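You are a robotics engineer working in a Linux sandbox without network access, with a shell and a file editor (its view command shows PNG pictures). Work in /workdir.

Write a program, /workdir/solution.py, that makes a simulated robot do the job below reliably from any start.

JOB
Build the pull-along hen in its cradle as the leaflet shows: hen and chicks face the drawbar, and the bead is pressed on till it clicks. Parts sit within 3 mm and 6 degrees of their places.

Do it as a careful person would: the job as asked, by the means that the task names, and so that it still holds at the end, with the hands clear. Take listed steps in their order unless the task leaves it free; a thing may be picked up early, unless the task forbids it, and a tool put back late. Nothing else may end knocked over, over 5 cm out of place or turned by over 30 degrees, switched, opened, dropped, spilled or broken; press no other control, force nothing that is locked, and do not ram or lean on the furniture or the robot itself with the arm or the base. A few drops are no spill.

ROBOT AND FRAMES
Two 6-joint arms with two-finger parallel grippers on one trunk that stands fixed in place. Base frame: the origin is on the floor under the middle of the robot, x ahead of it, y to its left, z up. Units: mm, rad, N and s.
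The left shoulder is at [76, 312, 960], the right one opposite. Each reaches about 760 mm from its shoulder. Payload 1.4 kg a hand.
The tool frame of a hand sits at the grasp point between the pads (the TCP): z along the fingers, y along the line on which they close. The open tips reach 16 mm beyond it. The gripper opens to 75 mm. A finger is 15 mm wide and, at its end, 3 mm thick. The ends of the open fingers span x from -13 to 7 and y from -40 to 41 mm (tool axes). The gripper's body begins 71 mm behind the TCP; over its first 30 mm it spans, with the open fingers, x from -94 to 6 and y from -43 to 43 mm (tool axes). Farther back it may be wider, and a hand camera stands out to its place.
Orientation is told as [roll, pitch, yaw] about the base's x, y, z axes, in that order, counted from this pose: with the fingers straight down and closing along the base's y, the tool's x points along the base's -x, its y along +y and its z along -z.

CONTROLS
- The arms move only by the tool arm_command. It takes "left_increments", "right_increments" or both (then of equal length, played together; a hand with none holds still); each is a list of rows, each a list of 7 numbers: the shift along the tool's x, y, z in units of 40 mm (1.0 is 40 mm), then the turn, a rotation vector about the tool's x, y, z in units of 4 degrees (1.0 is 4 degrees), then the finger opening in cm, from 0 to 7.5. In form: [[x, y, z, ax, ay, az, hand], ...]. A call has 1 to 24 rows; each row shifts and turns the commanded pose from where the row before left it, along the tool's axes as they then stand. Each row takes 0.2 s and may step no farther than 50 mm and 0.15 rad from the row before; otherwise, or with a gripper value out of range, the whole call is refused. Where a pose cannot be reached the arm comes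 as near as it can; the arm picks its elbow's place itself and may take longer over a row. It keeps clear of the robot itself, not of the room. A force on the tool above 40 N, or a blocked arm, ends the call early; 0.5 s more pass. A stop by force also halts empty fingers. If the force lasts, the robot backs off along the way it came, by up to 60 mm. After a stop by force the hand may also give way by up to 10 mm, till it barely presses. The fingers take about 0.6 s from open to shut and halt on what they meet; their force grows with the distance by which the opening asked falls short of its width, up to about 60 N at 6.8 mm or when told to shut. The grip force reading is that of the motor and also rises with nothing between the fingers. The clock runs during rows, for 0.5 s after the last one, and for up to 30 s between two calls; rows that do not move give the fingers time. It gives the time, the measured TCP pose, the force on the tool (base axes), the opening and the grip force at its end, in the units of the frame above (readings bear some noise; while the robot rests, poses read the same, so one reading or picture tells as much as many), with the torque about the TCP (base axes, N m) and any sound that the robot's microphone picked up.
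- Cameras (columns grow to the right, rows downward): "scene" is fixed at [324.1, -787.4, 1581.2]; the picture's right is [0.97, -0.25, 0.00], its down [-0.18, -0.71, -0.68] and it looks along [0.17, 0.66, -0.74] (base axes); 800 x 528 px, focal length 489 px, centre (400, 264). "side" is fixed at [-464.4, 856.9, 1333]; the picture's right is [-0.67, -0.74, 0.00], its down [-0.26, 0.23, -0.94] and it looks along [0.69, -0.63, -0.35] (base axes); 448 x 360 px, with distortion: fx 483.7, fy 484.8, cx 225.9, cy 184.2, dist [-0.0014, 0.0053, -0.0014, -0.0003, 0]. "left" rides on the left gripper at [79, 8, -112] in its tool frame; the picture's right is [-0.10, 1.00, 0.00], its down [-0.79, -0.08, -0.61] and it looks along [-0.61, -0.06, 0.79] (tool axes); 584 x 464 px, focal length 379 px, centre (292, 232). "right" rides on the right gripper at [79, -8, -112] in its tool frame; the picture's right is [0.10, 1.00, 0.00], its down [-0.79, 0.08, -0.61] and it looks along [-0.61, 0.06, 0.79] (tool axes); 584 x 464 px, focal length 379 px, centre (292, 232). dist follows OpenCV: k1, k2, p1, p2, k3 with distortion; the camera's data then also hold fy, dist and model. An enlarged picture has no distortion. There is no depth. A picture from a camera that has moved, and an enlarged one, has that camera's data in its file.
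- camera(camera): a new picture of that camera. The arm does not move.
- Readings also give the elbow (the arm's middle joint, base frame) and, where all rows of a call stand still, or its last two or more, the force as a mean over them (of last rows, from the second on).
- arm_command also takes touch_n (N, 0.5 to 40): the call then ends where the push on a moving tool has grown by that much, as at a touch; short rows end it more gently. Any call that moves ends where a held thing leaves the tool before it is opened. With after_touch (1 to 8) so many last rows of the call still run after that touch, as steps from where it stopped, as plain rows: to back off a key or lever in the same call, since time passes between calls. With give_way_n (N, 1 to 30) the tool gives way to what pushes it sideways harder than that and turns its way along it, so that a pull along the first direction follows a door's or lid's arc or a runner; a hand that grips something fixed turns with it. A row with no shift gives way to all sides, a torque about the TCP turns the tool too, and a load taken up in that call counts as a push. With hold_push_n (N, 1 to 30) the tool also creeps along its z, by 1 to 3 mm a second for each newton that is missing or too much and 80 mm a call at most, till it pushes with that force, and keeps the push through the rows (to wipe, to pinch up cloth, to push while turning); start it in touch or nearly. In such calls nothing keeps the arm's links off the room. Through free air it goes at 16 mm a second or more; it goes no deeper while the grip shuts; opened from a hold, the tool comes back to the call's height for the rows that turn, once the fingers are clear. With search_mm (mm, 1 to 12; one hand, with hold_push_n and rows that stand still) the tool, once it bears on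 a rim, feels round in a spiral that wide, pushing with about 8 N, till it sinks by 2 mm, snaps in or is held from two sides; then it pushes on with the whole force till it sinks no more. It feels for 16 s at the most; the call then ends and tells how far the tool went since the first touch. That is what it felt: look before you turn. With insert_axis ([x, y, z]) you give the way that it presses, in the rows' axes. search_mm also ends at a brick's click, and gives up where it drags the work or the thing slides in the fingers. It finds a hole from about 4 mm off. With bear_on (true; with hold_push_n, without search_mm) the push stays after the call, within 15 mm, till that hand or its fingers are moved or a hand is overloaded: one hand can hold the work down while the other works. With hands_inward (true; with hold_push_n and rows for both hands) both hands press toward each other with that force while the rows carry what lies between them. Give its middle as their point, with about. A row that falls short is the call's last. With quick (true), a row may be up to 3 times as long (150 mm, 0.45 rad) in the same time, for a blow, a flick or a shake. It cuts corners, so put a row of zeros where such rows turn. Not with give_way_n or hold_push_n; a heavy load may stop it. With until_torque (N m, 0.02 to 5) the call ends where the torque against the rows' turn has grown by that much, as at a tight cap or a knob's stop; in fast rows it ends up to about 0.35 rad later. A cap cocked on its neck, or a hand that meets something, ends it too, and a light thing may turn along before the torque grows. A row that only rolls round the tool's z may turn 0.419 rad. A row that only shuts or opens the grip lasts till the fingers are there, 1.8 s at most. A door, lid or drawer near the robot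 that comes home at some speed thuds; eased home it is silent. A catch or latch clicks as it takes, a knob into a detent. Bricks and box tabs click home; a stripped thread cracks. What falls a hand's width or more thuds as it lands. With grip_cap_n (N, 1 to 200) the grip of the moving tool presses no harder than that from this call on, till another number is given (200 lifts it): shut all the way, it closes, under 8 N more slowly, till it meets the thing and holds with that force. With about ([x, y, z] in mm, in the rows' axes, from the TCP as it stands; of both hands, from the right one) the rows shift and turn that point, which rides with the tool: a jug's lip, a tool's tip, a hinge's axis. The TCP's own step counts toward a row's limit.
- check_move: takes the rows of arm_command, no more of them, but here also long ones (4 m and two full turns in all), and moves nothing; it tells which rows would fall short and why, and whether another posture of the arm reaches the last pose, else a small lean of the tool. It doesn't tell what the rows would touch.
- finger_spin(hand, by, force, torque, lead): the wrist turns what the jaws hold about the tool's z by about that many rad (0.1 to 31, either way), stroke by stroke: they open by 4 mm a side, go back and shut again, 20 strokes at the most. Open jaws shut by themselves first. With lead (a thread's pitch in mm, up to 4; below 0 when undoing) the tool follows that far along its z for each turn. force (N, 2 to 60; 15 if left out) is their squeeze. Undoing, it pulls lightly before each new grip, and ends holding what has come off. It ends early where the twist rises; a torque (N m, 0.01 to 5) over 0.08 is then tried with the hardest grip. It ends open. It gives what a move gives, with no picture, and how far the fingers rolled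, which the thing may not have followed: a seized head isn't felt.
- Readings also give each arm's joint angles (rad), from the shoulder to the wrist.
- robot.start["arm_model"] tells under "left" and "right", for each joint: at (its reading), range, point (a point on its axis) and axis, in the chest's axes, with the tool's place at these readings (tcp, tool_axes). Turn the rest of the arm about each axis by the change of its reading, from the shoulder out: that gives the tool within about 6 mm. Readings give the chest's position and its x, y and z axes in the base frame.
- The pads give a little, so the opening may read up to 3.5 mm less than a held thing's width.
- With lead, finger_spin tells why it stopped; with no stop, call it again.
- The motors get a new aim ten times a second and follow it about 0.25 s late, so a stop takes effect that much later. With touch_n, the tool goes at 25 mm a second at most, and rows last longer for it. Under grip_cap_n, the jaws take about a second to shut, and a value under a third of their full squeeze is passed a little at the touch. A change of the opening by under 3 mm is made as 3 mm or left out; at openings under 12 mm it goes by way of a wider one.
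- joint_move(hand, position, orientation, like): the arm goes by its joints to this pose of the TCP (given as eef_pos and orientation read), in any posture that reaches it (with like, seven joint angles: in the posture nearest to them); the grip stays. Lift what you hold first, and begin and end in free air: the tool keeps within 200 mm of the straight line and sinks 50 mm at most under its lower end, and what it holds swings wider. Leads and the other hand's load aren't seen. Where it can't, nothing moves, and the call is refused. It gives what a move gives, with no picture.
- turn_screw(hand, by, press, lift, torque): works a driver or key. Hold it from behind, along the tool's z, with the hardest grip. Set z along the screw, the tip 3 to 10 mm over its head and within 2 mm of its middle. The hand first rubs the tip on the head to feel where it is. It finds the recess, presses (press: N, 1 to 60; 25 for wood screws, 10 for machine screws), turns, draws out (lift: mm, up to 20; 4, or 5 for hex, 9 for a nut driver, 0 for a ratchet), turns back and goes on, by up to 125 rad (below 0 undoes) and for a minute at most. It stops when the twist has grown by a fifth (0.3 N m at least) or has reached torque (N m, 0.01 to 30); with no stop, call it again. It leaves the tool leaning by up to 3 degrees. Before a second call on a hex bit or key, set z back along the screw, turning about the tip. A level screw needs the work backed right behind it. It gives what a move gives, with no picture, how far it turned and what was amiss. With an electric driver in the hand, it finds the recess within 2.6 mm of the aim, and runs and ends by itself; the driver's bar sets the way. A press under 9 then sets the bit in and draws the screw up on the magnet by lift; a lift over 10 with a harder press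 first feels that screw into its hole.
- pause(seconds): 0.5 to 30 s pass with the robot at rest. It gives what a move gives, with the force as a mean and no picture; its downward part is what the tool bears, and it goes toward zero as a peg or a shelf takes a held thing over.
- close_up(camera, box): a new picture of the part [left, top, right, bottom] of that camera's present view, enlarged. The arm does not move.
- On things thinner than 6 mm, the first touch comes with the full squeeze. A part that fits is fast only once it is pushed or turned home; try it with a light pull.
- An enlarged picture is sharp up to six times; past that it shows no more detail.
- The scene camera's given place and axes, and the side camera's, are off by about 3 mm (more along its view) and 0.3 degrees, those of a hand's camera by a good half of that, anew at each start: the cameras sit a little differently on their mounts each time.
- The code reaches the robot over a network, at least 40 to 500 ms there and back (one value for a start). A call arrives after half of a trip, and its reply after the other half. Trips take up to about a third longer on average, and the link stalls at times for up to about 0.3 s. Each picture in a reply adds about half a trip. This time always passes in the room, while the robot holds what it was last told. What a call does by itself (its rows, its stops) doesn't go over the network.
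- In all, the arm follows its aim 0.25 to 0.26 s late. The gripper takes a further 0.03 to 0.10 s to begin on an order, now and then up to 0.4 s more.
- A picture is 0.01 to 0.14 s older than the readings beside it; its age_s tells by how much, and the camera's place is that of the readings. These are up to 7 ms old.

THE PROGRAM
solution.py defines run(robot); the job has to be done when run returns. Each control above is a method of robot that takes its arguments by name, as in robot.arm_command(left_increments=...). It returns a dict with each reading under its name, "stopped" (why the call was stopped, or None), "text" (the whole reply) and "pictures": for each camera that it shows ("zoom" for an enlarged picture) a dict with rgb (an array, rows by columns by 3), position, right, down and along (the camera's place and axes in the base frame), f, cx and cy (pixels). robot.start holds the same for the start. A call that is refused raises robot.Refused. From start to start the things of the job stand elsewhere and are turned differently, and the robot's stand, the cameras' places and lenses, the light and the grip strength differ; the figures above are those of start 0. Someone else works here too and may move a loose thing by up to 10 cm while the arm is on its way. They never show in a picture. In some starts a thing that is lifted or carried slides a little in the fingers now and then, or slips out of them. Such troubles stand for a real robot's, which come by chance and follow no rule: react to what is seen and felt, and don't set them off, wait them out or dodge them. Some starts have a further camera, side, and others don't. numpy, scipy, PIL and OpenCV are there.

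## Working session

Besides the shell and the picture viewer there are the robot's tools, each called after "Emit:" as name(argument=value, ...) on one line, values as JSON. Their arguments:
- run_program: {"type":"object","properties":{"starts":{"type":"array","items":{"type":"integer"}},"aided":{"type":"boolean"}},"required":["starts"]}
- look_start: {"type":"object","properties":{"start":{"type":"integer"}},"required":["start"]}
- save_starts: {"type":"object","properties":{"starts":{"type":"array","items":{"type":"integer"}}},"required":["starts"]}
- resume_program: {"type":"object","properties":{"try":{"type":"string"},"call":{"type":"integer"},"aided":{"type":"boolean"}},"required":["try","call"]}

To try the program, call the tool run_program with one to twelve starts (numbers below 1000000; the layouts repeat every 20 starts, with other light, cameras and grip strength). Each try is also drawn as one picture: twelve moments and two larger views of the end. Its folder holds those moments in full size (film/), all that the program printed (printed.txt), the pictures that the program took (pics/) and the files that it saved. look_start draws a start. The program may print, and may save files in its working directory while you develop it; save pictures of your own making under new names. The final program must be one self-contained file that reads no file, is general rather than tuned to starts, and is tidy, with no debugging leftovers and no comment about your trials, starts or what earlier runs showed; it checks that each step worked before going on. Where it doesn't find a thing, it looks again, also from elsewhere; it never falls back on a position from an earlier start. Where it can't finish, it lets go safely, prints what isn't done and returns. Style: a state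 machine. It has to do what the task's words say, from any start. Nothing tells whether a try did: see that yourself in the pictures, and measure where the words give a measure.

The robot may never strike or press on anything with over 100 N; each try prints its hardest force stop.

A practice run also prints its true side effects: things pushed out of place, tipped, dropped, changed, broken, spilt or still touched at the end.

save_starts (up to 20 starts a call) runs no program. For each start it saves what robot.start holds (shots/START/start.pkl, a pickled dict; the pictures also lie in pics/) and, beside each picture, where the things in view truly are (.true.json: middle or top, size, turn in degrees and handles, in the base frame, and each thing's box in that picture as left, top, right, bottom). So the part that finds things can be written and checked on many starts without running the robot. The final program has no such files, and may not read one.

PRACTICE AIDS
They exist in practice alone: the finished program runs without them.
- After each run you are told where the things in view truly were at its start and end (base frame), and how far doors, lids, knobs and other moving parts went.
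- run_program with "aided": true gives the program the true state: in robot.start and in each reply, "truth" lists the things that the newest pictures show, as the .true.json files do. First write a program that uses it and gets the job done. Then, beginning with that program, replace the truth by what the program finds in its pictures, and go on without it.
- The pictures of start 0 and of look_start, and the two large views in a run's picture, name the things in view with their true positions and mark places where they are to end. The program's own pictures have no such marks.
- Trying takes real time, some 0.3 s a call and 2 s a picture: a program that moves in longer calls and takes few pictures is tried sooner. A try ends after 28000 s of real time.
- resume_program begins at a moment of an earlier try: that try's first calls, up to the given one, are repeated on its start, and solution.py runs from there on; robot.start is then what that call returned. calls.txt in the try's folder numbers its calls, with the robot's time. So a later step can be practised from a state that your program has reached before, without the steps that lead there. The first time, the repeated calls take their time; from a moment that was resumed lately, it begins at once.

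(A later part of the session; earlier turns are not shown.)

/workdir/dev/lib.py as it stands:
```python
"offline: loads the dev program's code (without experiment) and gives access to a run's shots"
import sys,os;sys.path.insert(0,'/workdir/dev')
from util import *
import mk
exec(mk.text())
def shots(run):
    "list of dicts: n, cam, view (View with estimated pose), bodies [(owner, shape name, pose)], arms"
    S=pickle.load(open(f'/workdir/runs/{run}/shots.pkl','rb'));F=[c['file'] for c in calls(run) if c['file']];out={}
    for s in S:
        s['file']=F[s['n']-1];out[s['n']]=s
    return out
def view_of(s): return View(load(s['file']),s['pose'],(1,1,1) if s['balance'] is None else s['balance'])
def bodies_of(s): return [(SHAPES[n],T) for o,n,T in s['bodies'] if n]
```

View /tmp/a.png

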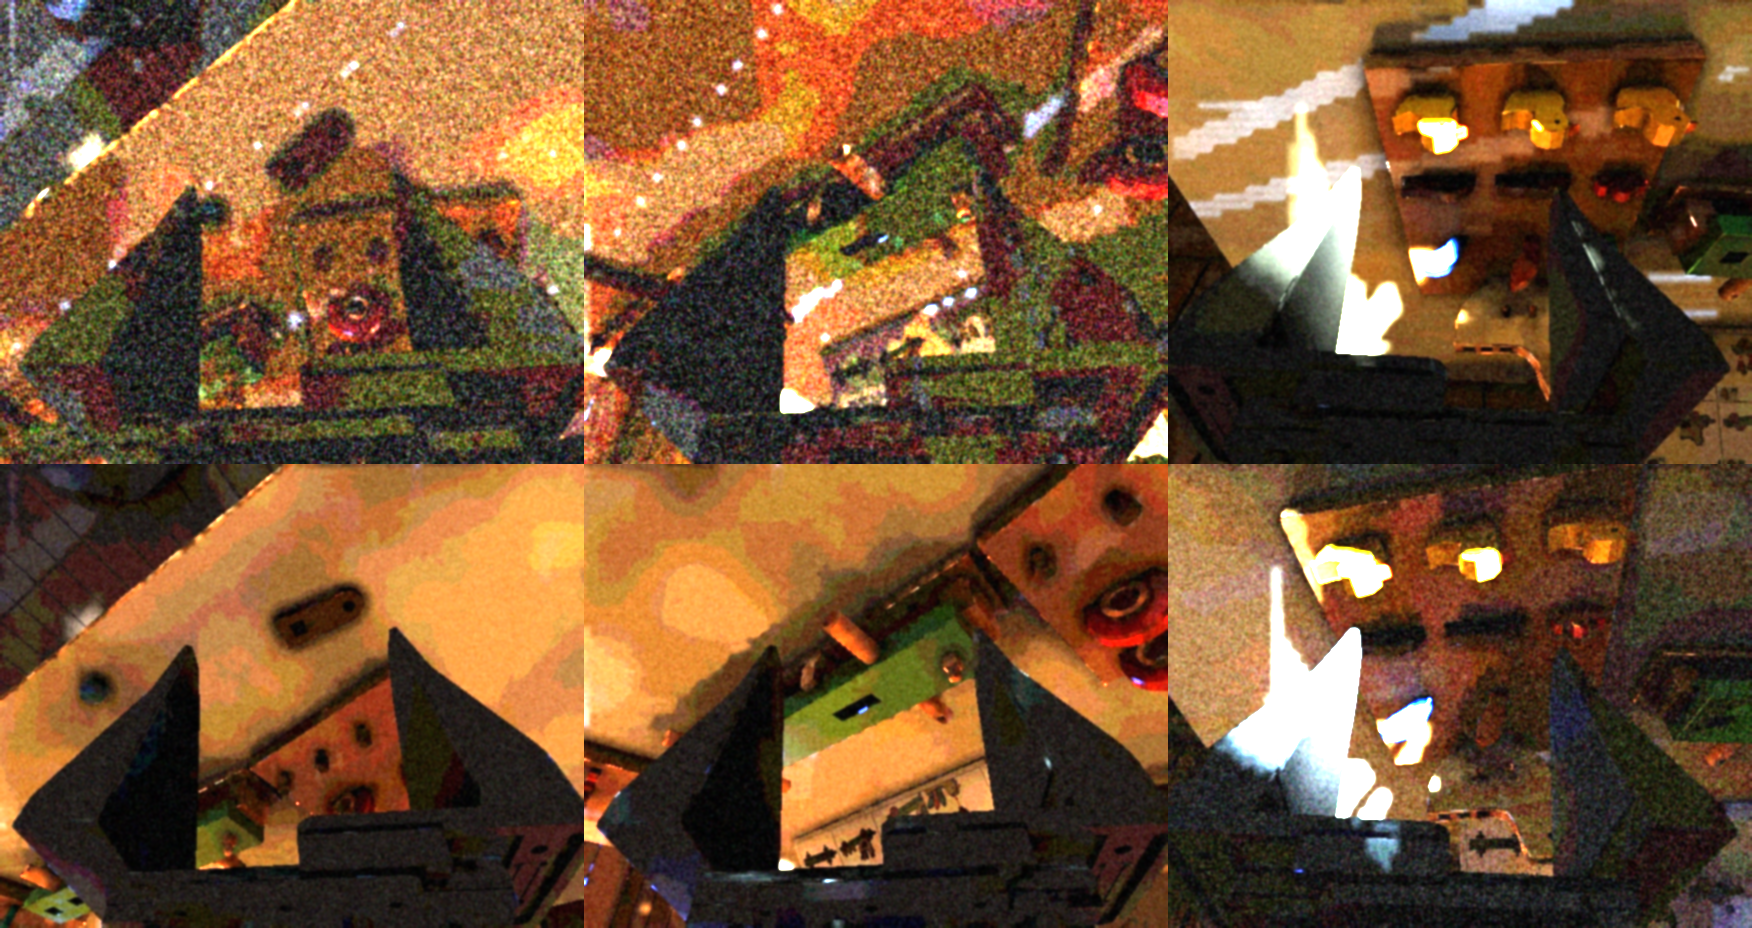

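```bash
cd /workdir
dev/b full; cat dev/full.py
```

```text
DEV['stop']=5
run=devrun(lambda robot:Job(robot).run())
```

Emit:
run_program(starts=[26,39,24,10,29,12], aided=true)

```text
start 26: the program ran to its end; ended at 1728 s after 1147 calls; force stops 0; side effects: none; picture: runs/042_start26/film.png
truly, at the start (base frame, mm): red wheel middle [561.0, 314.0, 773.0], turned -72.0 degrees; walnut linchpin middle [482.0, 315.0, 763.0], turned -72.0 degrees; red wheel middle [590.0, 225.0, 773.0], turned -72.0 degrees; walnut linchpin middle [497.0, 270.0, 763.0], turned -72.0 degrees; red wheel middle [628.0, 335.0, 773.0], turned -72.0 degrees; walnut linchpin middle [511.0, 224.0, 763.0], turned -72.0 degrees; red wheel middle [656.0, 246.0, 773.0], turned -72.0 degrees; walnut linchpin middle [526.0, 178.0, 763.0], turned -72.0 degrees; walnut drawbar middle [374.0, 319.0, 745.0], turned -94.0 degrees; wooden hen middle [712.0, -474.0, 816.0], turned -89.0 degrees; walnut wing middle [562.0, -474.0, 764.0], turned -89.0 degrees; walnut wing middle [564.0, -550.0, 764.0], turned -89.0 degrees; red comb middle [561.0, -408.0, 768.0], turned -89.0 degrees; teal tail feather middle [636.0, -401.0, 786.0], turned -89.0 degrees; orange tail feather middle [637.0, -474.0, 784.0], turned -89.0 degrees; blue tail feather middle [639.0, -548.0, 776.0], turned -89.0 degrees
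truly, at the end (base frame, mm): red wheel middle [508.0, -209.0, 785.0], turned -90.0 degrees; walnut linchpin middle [488.0, 7.0, 790.0], turned -77.0 degrees; red wheel middle [591.0, -209.0, 785.0], turned -90.0 degrees; walnut linchpin middle [612.0, 7.0, 791.0], turned -66.0 degrees; red wheel middle [591.0, 7.0, 785.0], turned -90.0 degrees; walnut linchpin middle [487.0, -209.0, 791.0], turned -133.0 degrees; red wheel middle [509.0, 7.0, 785.0], turned -90.0 degrees; walnut linchpin middle [611.0, -209.0, 790.0], turned -113.0 degrees; walnut drawbar middle [550.0, 73.0, 802.0], turned -90.0 degrees; wooden hen middle [550.0, -28.0, 850.0], turned -90.0 degrees; walnut wing middle [565.0, -32.0, 843.0], turned -90.0 degrees; walnut wing middle [533.0, -32.0, 843.0], turned -90.0 degrees; red comb middle [550.0, 5.0, 924.0], turned -90.0 degrees; teal tail feather middle [550.0, -46.0, 898.0], turned -87.0 degrees; orange tail feather middle [550.0, -70.0, 896.0], turned -91.0 degrees; blue tail feather middle [550.0, -94.0, 888.0], turned -90.0 degrees

start 39: the program ran to its end; ended at 1737 s after 1278 calls; force stops 0; side effects: none; picture: runs/042_start39/film.png
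truly, at the start (base frame, mm): red wheel middle [560.0, 259.0, 773.0], turned -71.0 degrees; walnut linchpin middle [481.0, 259.0, 763.0], turned -71.0 degrees; red wheel middle [590.0, 170.0, 773.0], turned -71.0 degrees; walnut linchpin middle [496.0, 213.0, 763.0], turned -71.0 degrees; red wheel middle [626.0, 282.0, 773.0], turned -71.0 degrees; walnut linchpin middle [512.0, 168.0, 763.0], turned -71.0 degrees; red wheel middle [656.0, 193.0, 773.0], turned -71.0 degrees; walnut linchpin middle [527.0, 122.0, 763.0], turned -71.0 degrees; walnut drawbar middle [397.0, 299.0, 745.0], turned -58.0 degrees; wooden hen middle [675.0, -391.0, 816.0], turned -64.0 degrees; walnut wing middle [538.0, -454.0, 764.0], turned -64.0 degrees; walnut wing middle [571.0, -522.0, 764.0], turned -64.0 degrees; red comb middle [510.0, -394.0, 768.0], turned -64.0 degrees; teal tail feather middle [575.0, -356.0, 786.0], turned -64.0 degrees; orange tail feather middle [607.0, -422.0, 784.0], turned -64.0 degrees; blue tail feather middle [639.0, -489.0, 776.0], turned -64.0 degrees
truly, at the end (base frame, mm): red wheel middle [509.0, -208.0, 785.0], turned -90.0 degrees; walnut linchpin middle [612.0, 8.0, 790.0], turned -67.0 degrees; red wheel middle [591.0, -208.0, 785.0], turned -90.0 degrees; walnut linchpin middle [488.0, 8.0, 792.0], turned -53.0 degrees; red wheel middle [591.0, 8.0, 785.0], turned -90.0 degrees; walnut linchpin middle [488.0, -208.0, 791.0], turned -113.0 degrees; red wheel middle [509.0, 8.0, 785.0], turned -90.0 degrees; walnut linchpin middle [612.0, -208.0, 792.0], turned -112.0 degrees; walnut drawbar middle [550.0, 74.0, 802.0], turned -90.0 degrees; wooden hen middle [549.0, -27.0, 850.0], turned -90.0 degrees; walnut wing middle [566.0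, -31.0, 843.0], turned -91.0 degrees; walnut wing middle [534.0, -31.0, 843.0], turned -90.0 degrees; red comb middle [549.0, 6.0, 924.0], turned -90.0 degrees; teal tail feather middle [549.0, -45.0, 898.0], turned -90.0 degrees; orange tail feather middle [549.0, -69.0, 896.0], turned -90.0 degrees; blue tail feather middle [549.0, -93.0, 888.0], turned -90.0 degrees

start 24: the program ran to its end; ended at 2106 s after 1289 calls; force stops 1, the hardest at 40 N; side effects: none; picture: runs/042_start24/film.png
truly, at the start (base frame, mm): red wheel middle [633.0, 260.0, 773.0], turned -113.0 degrees; walnut linchpin middle [573.0, 312.0, 763.0], turned -113.0 degrees; red wheel middle [595.0, 173.0, 773.0], turned -113.0 degrees; walnut linchpin middle [555.0, 268.0, 763.0], turned -113.0 degrees; red wheel middle [697.0, 232.0, 773.0], turned -113.0 degrees; walnut linchpin middle [536.0, 224.0, 763.0], turned -113.0 degrees; red wheel middle [660.0, 146.0, 773.0], turned -113.0 degrees; walnut linchpin middle [517.0, 180.0, 763.0], turned -113.0 degrees; walnut drawbar middle [423.0, 296.0, 745.0], turned -55.0 degrees; wooden hen middle [611.0, -393.0, 816.0], turned -63.0 degrees; walnut wing middle [477.0, -460.0, 764.0], turned -63.0 degrees; walnut wing middle [512.0, -527.0, 764.0], turned -63.0 degrees; red comb middle [447.0, -401.0, 768.0], turned -63.0 degrees; teal tail feather middle [510.0, -361.0, 786.0], turned -63.0 degrees; orange tail feather middle [544.0, -426.0, 784.0], turned -63.0 degrees; blue tail feather middle [578.0, -492.0, 776.0], turned -63.0 degrees
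truly, at the end (base frame, mm): red wheel middle [591.0, 8.0, 785.0], turned -90.0 degrees; walnut linchpin middle [611.0, 8.0, 790.0], turned -113.0 degrees; red wheel middle [508.0, -208.0, 785.0], turned -90.0 degrees; walnut linchpin middle [487.0, 8.0, 790.0], turned -113.0 degrees; red wheel middle [508.0, 8.0, 785.0], turned -90.0 degrees; walnut linchpin middle [487.0, -208.0, 791.0], turned -145.0 degrees; red wheel middle [590.0, -208.0, 785.0], turned -90.0 degrees; walnut linchpin middle [611.0, -208.0, 792.0], turned -159.0 degrees; walnut drawbar middle [550.0, 74.0, 802.0], turned -90.0 degrees; wooden hen middle [549.0, -27.0, 850.0], turned -89.0 degrees; walnut wing middle [565.0, -31.0, 843.0], turned -89.0 degrees; walnut wing middle [534.0, -31.0, 843.0], turned -90.0 degrees; red comb middle [549.0, 6.0, 924.0], turned -89.0 degrees; teal tail feather middle [549.0, -45.0, 898.0], turned -93.0 degrees; orange tail feather middle [550.0, -68.0, 896.0], turned -89.0 degrees; blue tail feather middle [550.0, -93.0, 888.0], turned -89.0 degrees

start 10: the program ran to its end; ended at 1149 s after 819 calls; force stops 0; side effects: none; picture: runs/042_start10/film.png
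truly, at the start (base frame, mm): red wheel middle [565.0, 250.0, 773.0], turned -86.0 degrees; walnut linchpin middle [488.0, 269.0, 763.0], turned -86.0 degrees; red wheel middle [572.0, 156.0, 773.0], turned -86.0 degrees; walnut linchpin middle [492.0, 221.0, 763.0], turned -86.0 degrees; red wheel middle [635.0, 255.0, 773.0], turned -86.0 degrees; walnut linchpin middle [495.0, 173.0, 763.0], turned -86.0 degrees; red wheel middle [642.0, 161.0, 773.0], turned -86.0 degrees; walnut linchpin middle [499.0, 125.0, 763.0], turned -86.0 degrees; walnut drawbar middle [397.0, 293.0, 745.0], turned -100.0 degrees; wooden hen middle [621.0, -499.0, 816.0], turned -118.0 degrees; walnut wing middle [491.0, -425.0, 764.0], turned -118.0 degrees; walnut wing middle [455.0, -492.0, 764.0], turned -118.0 degrees; red comb middle [522.0, -367.0, 768.0], turned -118.0 degrees; teal tail feather middle [591.0, -398.0, 786.0], turned -118.0 degrees; orange tail feather middle [556.0, -462.0, 784.0], turned -118.0 degrees; blue tail feather middle [521.0, -527.0, 776.0], turned -118.0 degrees
truly, at the end (base frame, mm): red wheel middle [509.0, -208.0, 785.0], turned -90.0 degrees; walnut linchpin middle [488.0, 8.0, 790.0], turned -77.0 degrees; red wheel middle [591.0, -208.0, 785.0], turned -90.0 degrees; walnut linchpin middle [611.0, 9.0, 790.0], turned -77.0 degrees; red wheel middle [590.0, 8.0, 785.0], turned -90.0 degrees; walnut linchpin middle [488.0, -208.0, 791.0], turned -135.0 degrees; red wheel middle [508.0, 8.0, 785.0], turned -90.0 degrees; walnut linchpin middle [612.0, -208.0, 791.0], turned -127.0 degrees; walnut drawbar middle [549.0, 74.0, 802.0], turned -90.0 degrees; wooden hen middle [550.0, -27.0, 850.0], turned -90.0 degrees; walnut wing middle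 [534.0, -32.0, 843.0], turned -90.0 degrees; walnut wing middle [565.0, -31.0, 843.0], turned -89.0 degrees; red comb middle [522.0, -367.0, 768.0], turned -118.0 degrees; teal tail feather middle [591.0, -398.0, 786.0], turned -118.0 degrees; orange tail feather middle [550.0, -69.0, 896.0], turned -90.0 degrees; blue tail feather middle [550.0, -93.0, 888.0], turned -90.0 degrees

start 29: the program ran to its end; ended at 1730 s after 1150 calls; force stops 0; side effects: none; picture: runs/042_start29/film.png
truly, at the start (base frame, mm): red wheel middle [610.0, 265.0, 773.0], turned -88.0 degrees; walnut linchpin middle [534.0, 287.0, 763.0], turned -88.0 degrees; red wheel middle [613.0, 171.0, 773.0], turned -88.0 degrees; walnut linchpin middle [536.0, 239.0, 763.0], turned -88.0 degrees; red wheel middle [680.0, 267.0, 773.0], turned -88.0 degrees; walnut linchpin middle [537.0, 191.0, 763.0], turned -88.0 degrees; red wheel middle [683.0, 173.0, 773.0], turned -88.0 degrees; walnut linchpin middle [539.0, 143.0, 763.0], turned -88.0 degrees; walnut drawbar middle [454.0, 188.0, 745.0], turned -87.0 degrees; wooden hen middle [601.0, -450.0, 816.0], turned -92.0 degrees; walnut wing middle [451.0, -443.0, 764.0], turned -92.0 degrees; walnut wing middle [448.0, -519.0, 764.0], turned -92.0 degrees; red comb middle [453.0, -377.0, 768.0], turned -92.0 degrees; teal tail feather middle [528.0, -373.0, 786.0], turned -92.0 degrees; orange tail feather middle [526.0, -446.0, 784.0], turned -92.0 degrees; blue tail feather middle [523.0, -520.0, 776.0], turned -92.0 degrees
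truly, at the end (base frame, mm): red wheel middle [509.0, -208.0, 785.0], turned -90.0 degrees; walnut linchpin middle [489.0, 9.0, 790.0], turned -91.0 degrees; red wheel middle [591.0, -207.0, 785.0], turned -90.0 degrees; walnut linchpin middle [612.0, 8.0, 790.0], turned -79.0 degrees; red wheel middle [591.0, 8.0, 785.0], turned -90.0 degrees; walnut linchpin middle [488.0, -208.0, 791.0], turned -156.0 degrees; red wheel middle [509.0, 8.0, 785.0], turned -90.0 degrees; walnut linchpin middle [612.0, -208.0, 790.0], turned -127.0 degrees; walnut drawbar middle [550.0, 75.0, 802.0], turned -90.0 degrees; wooden hen middle [550.0, -27.0, 850.0], turned -90.0 degrees; walnut wing middle [565.0, -31.0, 843.0], turned -90.0 degrees; walnut wing middle [534.0, -31.0, 843.0], turned -90.0 degrees; red comb middle [550.0, 6.0, 924.0], turned -90.0 degrees; teal tail feather middle [550.0, -45.0, 898.0], turned -90.0 degrees; orange tail feather middle [550.0, -68.0, 896.0], turned -90.0 degrees; blue tail feather middle [550.0, -93.0, 888.0], turned -90.0 degrees

start 12: the program ran to its end; ended at 1557 s after 1135 calls; force stops 0; side effects: none; picture: runs/042_start12/film.png
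truly, at the start (base frame, mm): red wheel middle [648.0, 319.0, 773.0], turned -104.0 degrees; walnut linchpin middle [581.0, 361.0, 763.0], turned -104.0 degrees; red wheel middle [626.0, 228.0, 773.0], turned -104.0 degrees; walnut linchpin middle [570.0, 314.0, 763.0], turned -104.0 degrees; red wheel middle [716.0, 302.0, 773.0], turned -104.0 degrees; walnut linchpin middle [558.0, 268.0, 763.0], turned -104.0 degrees; red wheel middle [694.0, 211.0, 773.0], turned -104.0 degrees; walnut linchpin middle [547.0, 221.0, 763.0], turned -104.0 degrees; walnut drawbar middle [469.0, 339.0, 745.0], turned -99.0 degrees; wooden hen middle [614.0, -511.0, 816.0], turned -115.0 degrees; walnut wing middle [479.0, -445.0, 764.0], turned -115.0 degrees; walnut wing middle [447.0, -513.0, 764.0], turned -115.0 degrees; red comb middle [507.0, -385.0, 768.0], turned -115.0 degrees; teal tail feather middle [577.0, -411.0, 786.0], turned -115.0 degrees; orange tail feather middle [546.0, -478.0, 784.0], turned -115.0 degrees; blue tail feather middle [515.0, -544.0, 776.0], turned -115.0 degrees
truly, at the end (base frame, mm): red wheel middle [510.0, -208.0, 785.0], turned -90.0 degrees; walnut linchpin middle [489.0, -208.0, 790.0], turned -125.0 degrees; red wheel middle [592.0, -208.0, 785.0], turned -90.0 degrees; walnut linchpin middle [611.0, 9.0, 790.0], turned -102.0 degrees; red wheel middle [507.0, 8.0, 785.0], turned -90.0 degrees; walnut linchpin middle [613.0, -207.0, 790.0], turned -137.0 degrees; red wheel middle [590.0, 8.0, 785.0], turned -90.0 degrees; walnut linchpin middle [487.0, 8.0, 790.0], turned -102.0 degrees; walnut drawbar middle [548.0, 74.0, 802.0], turned -90.0 degrees; wooden hen middle [549.0, -27.0, 850.0], turned -89.0 degrees; walnut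 wing middle [534.0, -31.0, 843.0], turned -89.0 degrees; walnut wing middle [565.0, -31.0, 843.0], turned -89.0 degrees; red comb middle [549.0, 6.0, 924.0], turned -89.0 degrees; teal tail feather middle [550.0, -45.0, 898.0], turned -89.0 degrees; orange tail feather middle [550.0, -68.0, 896.0], turned -89.0 degrees; blue tail feather middle [550.0, -93.0, 888.0], turned -89.0 degrees
```

```bash
cd /workdir; cat dev/s.py | head -40; for s in 26 39 24 10 29 12; do echo "== $s"; grep -E "^[A-Z_]+: |Not done|is built" runs/042_start$s/log.txt | cut -c1-170; done
```

```text
"python3 dev/s.py RUN : setbacks of every try of a run"
import sys,glob,re
for d in sorted(glob.glob(f'/workdir/runs/{sys.argv[1]}*')):
    try: L=open(d+'/log.txt').read().split('\n')
    except OSError: L=open(d+'/printed.txt').read().split('\n')
    head='';out=[];last=None
    for l in L:
        m=re.match(r'== (\w+) \[(.*)\] call (\d+) pic (\d+) cpu (\d+)',l)
        if m: last=m
        elif re.match(r'[A-Z_]+: ',l): out.append(f"  {last[3] if last else ''}/p{last[4] if last else ''} [{last[2] if last else ''}] {l[:110]}")
        elif 'thud' in l.lower() or 'Error' in l or 'MISSING' in l or l.startswith('TRUE'): out.append(f'  {last[3] if last else ""} '+l.strip()[:200])
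        elif l.startswith(('Not done','The hen')): head=l[:60]
    print(d.split('/')[-1],head,f'calls {last[3]} pics {last[4]} cpu {last[5]}' if last else '');print('\n'.join(out[:int(sys.argv[2]) if len(sys.argv)>2 else 14]))
== 26
The hen is built.
== 39
GRASP: the right hand has met something
REACH: the blue is not where it was
GRASP: the blue is not where it was
The hen is built.
== 24
TAMP: the left arm was stopped: stopped in row 4 (right hand): the force on the tool passed its limit at 40 N (the readings are from after the stop); the commanded pose i
The hen is built.
== 10
GRASP: the teal is not where it was
REACH: the teal is not where it was
REACH: the teal is not where it was
REACH: the teal is not where it was
REACH: the teal is not where it was
Not done: teal feather, comb, first chick, second chick, third chick
== 29
The hen is built.
== 12
GRASP: the teal is not where it was
GRASP: the teal is not where it was
REACH: the teal is not where it was
The hen is built.
```

```bash
cd /workdir; python3 dev/s.py 042; cat dev/v; cat dev/v.py 2>/dev/null | head -30; dev/v 042_start10 790 819 '.' | cut -c1-200 | head -70
```

```text
042_start10 Not done: teal feather, comb, first chick, second chick, thi calls 819 pics 267 cpu 200
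  801/p255 [teal feather] GRASP: the teal is not where it was
  810/p260 [teal feather] REACH: the teal is not where it was
  814/p262 [teal feather] REACH: the teal is not where it was
  816/p264 [teal feather] REACH: the teal is not where it was
  818/p266 [teal feather] REACH: the teal is not where it was
042_start12 The hen is built. calls 1133 pics 401 cpu 266
  856/p271 [teal feather] GRASP: the teal is not where it was
  879/p287 [teal feather] GRASP: the teal is not where it was
  882/p289 [teal feather] REACH: the teal is not where it was
042_start24 The hen is built. calls 1287 pics 427 cpu 341
  464/p140 [front right linchpin] TAMP: the left arm was stopped: stopped in row 4 (right hand): the force on the tool passed its limit at 40 N 
042_start26 The hen is built. calls 1145 pics 381 cpu 350

042_start29 The hen is built. calls 1148 pics 405 cpu 303

042_start39 The hen is built. calls 1276 pics 470 cpu 314
  678/p217 [right wing] GRASP: the right hand has met something
  815/p258 [blue feather] REACH: the blue is not where it was
  822/p262 [blue feather] GRASP: the blue is not where it was
#!/usr/bin/env python3
"dev/v RUN a b [f] : log between calls a and b; f = with fits"
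import sys,re,glob
L=open(glob.glob(f'/workdir/runs/{sys.argv[1]}*')[0]+'/log.txt').read().split('\n');a,b=int(sys.argv[2]),int(sys.argv[3]);n=0
for l in L:
    m=re.match(r'== (\w+) \[(.*)\] call (\d+) pic (\d+)',l)
    if m: n=int(m[3]);l=f'= {m[1]} {n} p{m[4]}'
    if a<=n<=b and not l.startswith('CHECKP') and (not l.startswith('    #') or sys.argv[4:] and re.search(sys.argv[4],l)):
        l=re.sub(r'(\d\.\d)\d+' if not l.startswith('    #') else r'(?<!sup )(?<!sure )(?<!det )(\d\.\d)\d+',r'\1',l);l=re.sub(r' +',' ',l).replace('[ ','[').replace(' ]',']');l=re.sub(r'-?0\.0?(?=[] ])(?<![1-9]0\.)(?<![1-9]0\.0)','0',l);print(l[:170])
= release 792 p252
= check 794 p252
 #253 left chassis exp 369 cnt 354 sup 0.99 sure 0.99 det 0.89 d [0 0 0 0.1 -0.1 0] sd [0.2 0.1 0] 
 #254 right chassis exp 635 cnt 112 sup 1.00 sure 1.00 det 0.69 d [-0.4 0.4 0 0 0 0] sd [0 0.1 0.3] 
 #253 left hen exp 356 cnt 152 sup 0.97 sure 0.97 det 0.83 d [-0.3 0.2 0 0 -0.1 0.3] sd [0.2 0.1 0] 
 #254 right hen exp 364 cnt 203 sup 0.99 sure 0.99 det 0.93 d [0.2 -0.1 0 0 0.1 -0.1] sd [0.1 0.2 0.3] 
 #253 left orange exp 94 cnt 92 sup 0.99 sure 0.99 det 0.98 d [-0.1 -0.2 -0.2 0.5 0.6 0.2] sd [0.6 0.5 0.2] 
 #254 right orange exp 47 cnt 47 sup 0.98 sure 0.98 det 0.84 d [0 0 0 -0.4 -0.4 -0.1] sd [0.1 0.2 0.4] 
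 judge orange feather left right GOOD [0 -0.2 -0.3 0.2 0.2 0.1]
= choose 796 p254
 -> teal feather right cost 5.0 grip w 9.9 dir [0.3 0.7 -0.5]
= reach 796 p254
 #255 right tray2 exp 204 cnt 100 sup 1.00 sure 1.00 det 1.00 d [0 -0.2 -0.1 0 0.1 0] sd [0.3 0.4 0.3] 
 #255 right teal exp 63 cnt 53 sup 0.84 sure 0.71 det 0.56 d [0 0 0 0 0.1 0.1] sd [0.2 0.7 0.4] 
 #255 right teal exp 63 cnt 52 sup 0.81 sure 0.68 det 0.55 d [0 -0.7 0.1 0 0.1 0.1] sd [0.4 2.8 1.3] 
= grasp 801 p255
 # settle right 1 calls miss [-0.7 -0.2 -1.3]
 #256 right tray2 exp 266 cnt 183 sup 0.99 sure 0.99 det 0.99 d [0.3 0.3 0.7 0 0 0] sd [0.3 0.5 0.2] 
 #256 right teal exp 50 cnt 16 sup 0.35 sure 0.28 det 0.17 d [0 0 0 -0.1 0 0] sd [0.2 0.7 0.4] 
 #256 right teal exp 50 cnt 25 sup 0.40 sure 0.28 det 0.23 d [0 1.0 -0.1 -1.5 0 -0.5] sd [0.7 2.5 0.7] 
GRASP: the teal is not where it was
= recover 803 p256
= search 803 p256
 #257 right teal exp 48 cnt 17 sup 0.36 sure 0.25 det 0.19 d [0 0.1 0 -0.2 0.1 0.2] sd [0.3 0.7 0.5] 
 #257 right teal exp 48 cnt 14 sup 0.33 sure 0.26 det 0.16 d [-0.2 1.1 -0.2 -1.7 0.2 0.2] sd [0.5 2.5 0.6] 
 # viewpoint right 0.9
 # viewpoint left 0.4
 #260 left teal exp 25 cnt 25 sup 0.96 sure 0.96 det 0.69 d [0 0 -0.1 0.1 0 -0.1] sd [0.7 0.5 0.6] 
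= choose 810 p260
 -> teal feather right cost 7.4 grip w 9.9 dir [0.3 0.7 -0.5]
= reach 810 p260
 #261 right tray2 exp 136 cnt 111 sup 0.80 sure 0.80 det 0.64 d [0 0.4 0.1 0 0 0] sd [0.2 0.4 0.3] 
 #261 right teal exp 54 cnt 33 sup 0.61 sure 0.39 det 0.41 d [0 0 0 0 0.1 0] sd [0.2 0.7 0.4] 
 #261 right teal exp 54 cnt 30 sup 0.59 sure 0.39 det 0.40 d [-0.1 0.1 -0.1 0 0.1 0] sd [0.4 3.2 1.4] 
REACH: the teal is not where it was
= recover 813 p261
= search 813 p261
 #262 left teal exp 25 cnt 23 sup 1.00 sure 1.00 det 0.77 d [-0.1 -0.5 0 0.4 -0.1 0] sd [0.7 0.5 0.6] 
= choose 814 p262
 -> teal feather right cost 9.9 grip w 9.9 dir [0.3 0.7 -0.5]
= reach 814 p262
 #263 right tray2 exp 137 cnt 112 sup 0.83 sure 0.83 det 0.63 d [-0.5 0 -0.2 0 0.1 0.1] sd [0.1 0.3 0.2] 
 #263 right teal exp 53 cnt 37 sup 0.69 sure 0.46 det 0.45 d [-0.4 0 -0.1 0 0.1 0.1] sd [0.2 0.6 0.3] 
 #263 right teal exp 53 cnt 20 sup 0.59 sure 0.43 det 0.36 d [-0.5 0.3 -0.4 -0.6 0.2 -0.1] sd [0.9 3.4 1.7] 
REACH: the teal is not where it was
= recover 815 p263
= search 815 p263
 #264 left teal exp 24 cnt 22 sup 1.00 sure 1.00 det 0.75 d [-0.1 -0.3 0 0.3 -0.1 0] sd [0.7 0.5 0.6] 
= choose 816 p264
 -> teal feather right cost 12.4 grip w 9.9 dir [0.3 0.7 -0.5]
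= reach 816 p264
 #265 right tray2 exp 139 cnt 114 sup 0.83 sure 0.83 det 0.64 d [-0.3 0 -0.1 0 0 0.1] sd [0.1 0.3 0.2] 
 #265 right teal exp 52 cnt 36 sup 0.67 sure 0.44 det 0.46 d [-0.3 0 -0.1 0 0.1 0] sd [0.2 0.6 0.3] 
 #265 right teal exp 52 cnt 27 sup 0.54 sure 0.40 det 0.40 d [-0.4 0.1 -0.3 -0.3 0.1 0] sd [0.5 3.2 1.5] 
REACH: the teal is not where it was
= recover 817 p265
= search 817 p265
 #266 left teal exp 24 cnt 27 sup 1.00 sure 1.00 det 0.74 d [0 -0.3 0.1 0.2 -0.1 0] sd [0.7 0.4 0.6] 
= choose 818 p266
 -> teal feather right cost 14.9 grip w 9.9 dir [0.3 0.7 -0.5]
= reach 818 p266
 #267 right tray2 exp 138 cnt 113 sup 0.82 sure 0.82 det 0.64 d [-0.2 0 -0.1 0 0 0] sd [0.1 0.3 0.2] 
 #267 right teal exp 53 cnt 36 sup 0.67 sure 0.46 det 0.43 d [-0.3 0 -0.1 0 0.1 0] sd [0.2 0.6 0.3] 
 #267 right teal exp 53 cnt 32 sup 0.60 sure 0.42 det 0.43 d [-0.3 0.1 -0.2 -0.1 0.1 0] sd [0.4 3.2 1.5] 
REACH: the teal is not where it was
= recover 819 p267
Not done: teal feather, comb, first chick, second chick, third chick
```

```bash
cd /workdir; sed -n 76,350p src/e_vision.py
```

```text
            kept.append(a + (b - a) * (NEAR - a[2]) / (b[2] - a[2]))
    return np.array(kept).reshape(-1, 3)


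class Drawing:
    """What a view should show of some bodies, each a (shape, pose) pair."""

    def __init__(self, view, bodies, chosen=None, backdrop=None):
        self.view, self.bodies = view, bodies
        if backdrop is None:
            self.nearness = np.zeros((view.height, view.width), np.float32)
            self.face = np.zeros((view.height, view.width), np.int32)
            self.planes, self.owners, self.paints = [np.array([[0, 0, -1, -1e9]])], [[-1]], [[-1]]
        else:
            self.nearness, self.face = backdrop.nearness.copy(), backdrop.face.copy()
            self.planes, self.owners, self.paints = [backdrop.planes], [backdrop.owners], [backdrop.paints]
        self.across = ((np.arange(view.width) - view.centre[0]) / view.f).astype(np.float32)
        self.down = ((np.arange(view.height) - view.centre[1]) / view.f).astype(np.float32)
        for number in range(len(bodies)) if chosen is None else chosen:
            self._draw(number, bodies[number][0], inv(view.pose) @ bodies[number][1])
        self.planes, self.owners, self.paints = map(np.concatenate, (self.planes, self.owners, self.paints))

    def _draw(self, number, shape, T):
        view = self.view
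        points = place(T, shape.points)
        pixels = view.pixels(points)
        whole = points[:, 2].min() >= NEAR
        if points[:, 2].max() < NEAR or (whole and (
                np.any(pixels.max(0) < 0) or np.any(pixels.min(0) > [view.width, view.height]))):
            return
        normals = shape.normals @ T[:3, :3].T
        reach = (normals * place(T, shape.anchors)).sum(1)
        first = sum(len(planes) for planes in self.planes)
        self.planes.append(np.c_[normals, reach])
        self.owners.append(np.full(len(reach), number))
        self.paints.append(shape.paints)
        fixed = np.round(np.clip(pixels, -1e6, 1e6) * 16).astype(np.int32)
        for face in np.nonzero(reach < -1e-6)[0]:
            loops = shape.loops[face]
            if whole or points[loops[0], 2].min() >= NEAR:
                polygons = [fixed[loop] for loop in loops]
            else:
                polygons = [np.round(view.pixels(in_front(points[loop])) * 16).astype(np.int32)
                            for loop in loops]
                polygons = [p for p in polygons if len(p)]
                if not polygons:
                    continue
            u, v, w, h = cv2.boundingRect(polygons[0])
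            u0, v0 = max(u >> 4, 0), max(v >> 4, 0)
            u1, v1 = min(((u + w) >> 4) + 2, view.width), min(((v + h) >> 4) + 2, view.height)
            if u0 >= u1 or v0 >= v1:
                continue
            mask = np.zeros((v1 - v0, u1 - u0), np.uint8)
            corner = np.array([u0 << 4, v0 << 4], np.int32)
            cv2.fillPoly(mask, [p - corner for p in polygons], 1, shift=4)
            a, b, c = (normals[face] / reach[face]).tolist()
            near = a * self.across[u0:u1] + (b * self.down[v0:v1, None] + c)
            np.minimum(near, 1 / max(points[loops[0], 2].min(), NEAR), out=near)
            box = np.s_[v0:v1, u0:u1]
            wins = (near > self.nearness[box]) & mask.view(bool)
            self.nearness[box][wins] = near[wins]
            self.face[box][wins] = first + face

    def at(self, pixels):
        """The face that lies in front at each pixel."""
        u, v = np.moveaxis(np.round(np.clip(pixels, -1, 1e5)).astype(int), -1, 0)
        return self.face[np.clip(v, 0, self.view.height - 1), np.clip(u, 0, self.view.width - 1)]

    def cover(self, numbers, most=500):
        """The share of some bodies' visible surface that has their colour in the picture."""
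        v, u = np.nonzero(np.isin(self.owners, numbers)[self.face[::2, ::2]])
        if not len(v):
            return 0.0
        v, u = (2 * index[np.linspace(0, len(index) - 1, most).astype(int)] for index in (v, u))
        return np.mean(likeness(hues(self.view.rgb[v, u]), self.paints[self.face[v, u]]) > 0.15)

    def edges(self, number, spacing=5.0, most=700):
        """Points along the edges of one body that should be seen, as a dict of arrays."""
        view = self.view
        shape, pose = self.bodies[number]
        T = inv(view.pose) @ pose
        points = place(T, shape.points)
        facing = ((shape.normals @ T[:3, :3].T) * place(T, shape.anchors)).sum(1) < 0
        first, second = facing[shape.edge_faces].T
        chosen = np.nonzero(((first != second) | (first & second & shape.sharp))
                            & ~shape.plain[shape.edge_faces[:, 0]])[0]
        ends = points[shape.edges[chosen]]
        length = np.linalg.norm(ends[:, 1] - ends[:, 0], axis=1)
        seen = np.linalg.norm(np.diff(view.pixels(ends), axis=1)[:, 0], axis=1)
        seen = np.minimum(seen, length * view.f / 40)
        count = np.where(seen < 2.0, 0, np.maximum(1, np.round(seen / spacing))).astype(int)
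        edge = np.repeat(chosen, count)
        share = np.concatenate([(np.arange(n) + 0.5) / n for n in count if n] + [np.zeros(0)])
        a, b = points[shape.edges[edge, 0]], points[shape.edges[edge, 1]]
        p = a + (b - a) * share[:, None]
        pixel = view.pixels(p)
        tangent = unit(view.pixels(p + 1e-3 * (b - a)) - pixel + 1e-12)
        flipped = ~first[edge]
        normal = np.c_[-tangent[:, 1], tangent[:, 0]] * np.where(flipped, -1, 1)[:, None]
        paint = shape.paints[shape.edge_faces[edge, flipped.astype(int)]]
        outline = first[edge] != second[edge]
        inner, outer = pixel - 2.0 * normal, pixel + 2.0 * normal
        beyond = self.paints[self.at(outer)]
        good = (p[:, 2] > 2 * NEAR) & view.inside(pixel) & (self.owners[self.at(inner)] == number)
        for side in (-4.5, -1.5, 1.5, 4.5):
            probe = pixel + side * normal
            plane = self.planes[self.at(probe)]
            clear = (plane[:, :3] * p).sum(1) - plane[:, 3] > -0.15 - (abs(side) + 1) * p[:, 2] / view.f
            good &= clear | ((abs(side) > 2) & (self.owners[self.at(probe)] == number))
        # Faces seen at a grazing angle mirror their surroundings, so they need not show their paint.
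        slant = [np.abs((self.planes[self.at(pixel + side * normal), :3] * unit(p)).sum(1)) for side in (-2.5, 2.5)]
        sheen = np.clip(3 * (0.5 - np.stack(slant, 1)), 0, 0.6) * np.c_[np.ones(len(p)), ~outline]
        kept = np.nonzero(good)[0]
        kept = kept[np.linspace(0, len(kept) - 1, min(most, len(kept))).astype(int)]
        return picked(dict(point=place(inv(T), p), pixel=pixel, normal=normal, paint=paint, depth=p[:, 2],
                           outline=outline & (beyond != paint), sheen=sheen, edge=edge, share=share), kept)


def picked(edges, which):
    return {key: value[which] for key, value in edges.items()}


def edge_scores(view, edges, reach, blur=1.0):
    """For each edge point, how much like that edge the picture is at steps across it."""
    step = 0.5 * blur
    side = int(np.ceil(reach / step)) + 8
    steps = np.arange(-side, side + 1) * step
    normal = edges["normal"]
    tangent = np.c_[normal[:, 1], -normal[:, 0]]
    line = edges["pixel"][:, None] + steps[None, :, None] * normal[:, None]
    colour = np.mean([view.sample(line + t * blur * tangent[:, None]) for t in (-1.5, 0, 1.5)], 0)
    taps = np.arange(-4, 5, dtype=np.float32)
    kernel = taps * np.exp(-taps ** 2 / (2 * 1.5 ** 2))
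    slope = cv2.filter2D(colour @ OPPONENT.T, -1, kernel[None] / np.abs(kernel).sum() * 2)
    strength = np.linalg.norm(slope, axis=2)[:, 8:-8]
    hue = hues(cv2.blur(colour, (3, 1)))
    match = likeness(hue, edges["paint"][:, None])
    inner, outer = np.maximum([match[:, 3:-13], match[:, 13:-3]], edges["sheen"].T[:, :, None])
    contrast = strength / (colour.mean(2)[:, 8:-8] * 0.08 + 5)
    score = np.tanh(contrast) * (0.08 + inner)
    score *= np.where(edges["outline"][:, None], 0.45 + np.maximum(inner - outer, 0), 0.1 + 0.6 * outer)
    return steps[8:-8], strength, score


def edge_candidates(view, edges, reach, blur=1.0, keep=3):
    """The best few places across each edge point where an edge is seen, and their scores."""
    steps, strength, score = edge_scores(view, edges, reach + blur, blur)
    before, here, after = strength[:, :-2], strength[:, 1:-1], strength[:, 2:]
    score = score[:, 1:-1] * ((here >= before) & (here > after))
    where = steps[1:-1] + 0.25 * blur * (before - after) / np.minimum(before - 2 * here + after, -1e-6)
    best = np.argsort(-score, 1)[:, :keep]
    return np.take_along_axis(where, best, 1), np.take_along_axis(score, best, 1)


def best_shift(view, edges, reach, stride=2.0, blur=1.5):
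    """The shift in the picture that lays an outline best on what is seen."""
    chosen = np.nonzero(edges["outline"])[0]
    chosen = chosen[np.linspace(0, len(chosen) - 1, min(160, len(chosen))).astype(int)]
    steps = np.arange(-int(reach / stride), int(reach / stride) + 1) * stride
    shifts = np.stack(np.meshgrid(steps, steps), -1).reshape(-1, 2)
    shifts = shifts[np.linalg.norm(shifts, axis=1) <= reach]
    at = edges["pixel"][chosen, None] + shifts
    across = max(2.0, stride) * edges["normal"][chosen, None]
    inner, outer = view.sample(at - across), view.sample(at + across)
    paint = edges["paint"][chosen, None]
    contrast = np.linalg.norm((inner - outer) @ OPPONENT.T, axis=2) / (inner.mean(2) * 0.15 + 10)
    within, without = likeness(hues(inner), paint), likeness(hues(outer), paint)
    score = np.tanh(contrast) * (0.08 + within) * (0.45 + np.maximum(within - without, 0))
    total = score.mean(0) * (1 - 0.2 * (shifts ** 2).sum(1) / reach ** 2)
    return shifts[total.argmax()]


def motion_rows(view, T, edges):
    """How each edge point moves across its edge (px) with a small step of the body's frame T."""
    C = inv(view.pose) @ T
    p = place(C, edges["point"])
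    pull = np.c_[edges["normal"], -(edges["normal"] * p[:, :2]).sum(1) / p[:, 2]] * view.f / p[:, 2:]
    pull = pull @ C[:3, :3]
    return np.c_[pull, np.cross(edges["point"], pull)]


def match(where, score, moved, width):
    """Each edge point's miss (px) to its likeliest candidate, and that match's weight."""
    miss = where - moved[:, None]
    merit = score / (1 + (miss / width) ** 2) ** 2
    best = merit.argmax(1)[:, None]
    return np.take_along_axis(miss, best, 1)[:, 0], np.take_along_axis(merit, best, 1)[:, 0]


class Fit:
    """Lays some bodies, which move as one, on the edges seen in a view.

    pivot is a frame that moves with them, and covariance tells how far it may be off along its
    own axes. The last touch goes by the leading bodies alone, if enough of them shows.
    The result is pose, where the pivot is seen; information and pull are what the picture alone
    says about it; support is the share of the outline that was found, detail that of all edges,
    and sureness also counts a patch of the right colour that stands out from its surroundings.
    """

    def __init__(self, view, bodies, movers, pivot, covariance, leaders=None):
        self.view, self.bodies, self.movers = view, bodies, list(movers)
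        self.prior = np.linalg.inv(covariance)
        self.start = self.pose = pivot
        self.information, self.pull = np.zeros((6, 6)), np.zeros(6)
        self.count, self.support, self.detail, self.sureness = 0, 0.0, 0.0, 0.0
        self.backdrop = Drawing(view, bodies, set(range(len(bodies))) - set(self.movers))
        edges = self._edges()
        self.expected = int(edges["outline"].sum())
        if self.expected < 6:
            return
        rows = motion_rows(view, pivot, edges)
        doubt = np.sqrt(np.percentile(((rows @ covariance) * rows).sum(1), 80))
        if doubt > 4:
            self._jump(edges, rows, min(3 * doubt, 90))
        for reach, blur, width in [(12, 1.5, 3.5)] * (int(doubt > 2) + int(doubt > 12)) + [(6, 1.2, 2.0)]:
            self._refine(edges if self.pose is pivot else self._edges(), reach, blur, width)
        edges = self._edges()
        leading = np.isin(edges["body"], leaders or self.movers)
        if (leading & edges["outline"]).sum() > 50:
            edges = picked(edges, leading)
        self._refine(edges, 3, 1.0, 0.8)
        if self.count:
            rim = picked(edges, edges["outline"])
            around = view.sample((rim["pixel"] + 6 * rim["normal"])[:, None])[:, 0]
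            cover = self.drawing.cover(self.movers)
            stands_out = cover - np.mean(likeness(hues(around), rim["paint"]) > 0.15)
            self.sureness = max(self.support * min(1, cover / 0.6), min(stands_out, 3 * self.support))

    def _edges(self):
        motion = self.pose @ inv(self.start)
        bodies = [(shape, motion @ T if i in self.movers else T)
                  for i, (shape, T) in enumerate(self.bodies)]
        self.drawing = Drawing(self.view, bodies, self.movers, self.backdrop)
        parts = [self.drawing.edges(i) for i in self.movers]
        for i, edges in zip(self.movers, parts):
            edges["point"] = place(inv(self.pose) @ bodies[i][1], edges["point"])
            edges["body"] = np.full(len(edges["point"]), i)
        return {key: np.concatenate([p[key] for p in parts]) for key in parts[0]}

    def _step(self, information, pull):
        return np.linalg.solve(information + self.prior, pull + self.prior @ offset(self.pose, self.start))

    def _jump(self, edges, rows, reach):
        shift = best_shift(self.view, edges, reach, max(2.0, reach / 18))
        weight = 2.0 / len(rows)
        self.pose = nudged(self.pose, self._step(weight * rows.T @ rows,
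                                                 weight * rows.T @ (edges["normal"] @ shift)))

    def _refine(self, edges, reach, blur, width):
        if width > 3:
            edges = picked(edges, edges["outline"])
        if edges["outline"].sum() < 4:
            self.count, self.support = 0, 0.0
            return
        where, score = edge_candidates(self.view, edges, reach, blur)
        rows = motion_rows(self.view, self.pose, edges)
        # A whole outline may seem a little too wide or too narrow; that tells nothing of its distance.
        swell = edges["outline"] * np.hypot(0.3, 0.08 * self.view.f / edges["depth"])
        moved = np.zeros(len(rows))
        for blur_of_match in np.geomspace(0.7 * reach, width, 7):
            miss, merit = match(where, score, moved, blur_of_match)
            weight = 0.5 * merit / (0.5 * blur_of_match + 0.4) ** 2
            seen = miss + moved
            link, size = rows.T @ (weight * swell), 1 + weight @ swell ** 2
            information = rows.T @ (rows * weight[:, None]) - np.outer(link, link) / size
            pull = rows.T @ (weight * seen) - link * (weight @ (swell * seen)) / size
            step = self._step(information, pull)
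            moved = rows @ step
            moved += swell * (weight @ (swell * (seen - moved))) / size
        self.information = information
        self.pull = pull + information @ offset(self.start, self.pose)
        self.pose = nudged(self.pose, step)
        hit = match(where, score, moved, 2.0)[1] > 0.12
        self.count = int((hit & edges["outline"]).sum())
        self.support, self.detail = self.count / edges["outline"].sum(), hit.mean()
```

```bash
cd /workdir/dev; cat show.py; python3 show.py 042_start10 /tmp/a1.png 3 0.9 255 256 261; python3 show.py 042_start12 /tmp/a2.png 3 0.9 272 288 290;  python3 show.py 042_start39 /tmp/a3.png 3 0.9 258 259 263; python3 -c "
import cv2,numpy as np
cv2.imwrite('/tmp/a.png',np.vstack([cv2.imread(f'/tmp/a{k}.png') for k in (1,2,3)]))"
```

```text
"python3 show.py run out cols scale n[:u0,v0,u1,v1][r] ... ; r = raw"
from lib import *
run,out,cols,s=sys.argv[1],sys.argv[2],int(sys.argv[3]),float(sys.argv[4]);S=shots(run);ims=[]
for a in sys.argv[5:]:
    raw=a.endswith('r');a=a.rstrip('r').split(':');sh=S[int(a[0])];v=view_of(sh)
    im=overlay(v,bodies_of(sh),s,[] if raw else None)
    if a[1:]:
        u0,v0,u1,v1=[int(float(x)*s) for x in a[1].split(',')];im=im[v0:v1,u0:u1].copy()
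    cv2.putText(im,f"{a[0]} {sh['cam']}",(4,14),0,.5,(255,255,0),1);ims.append(im)
tile(ims,cols,out)
```

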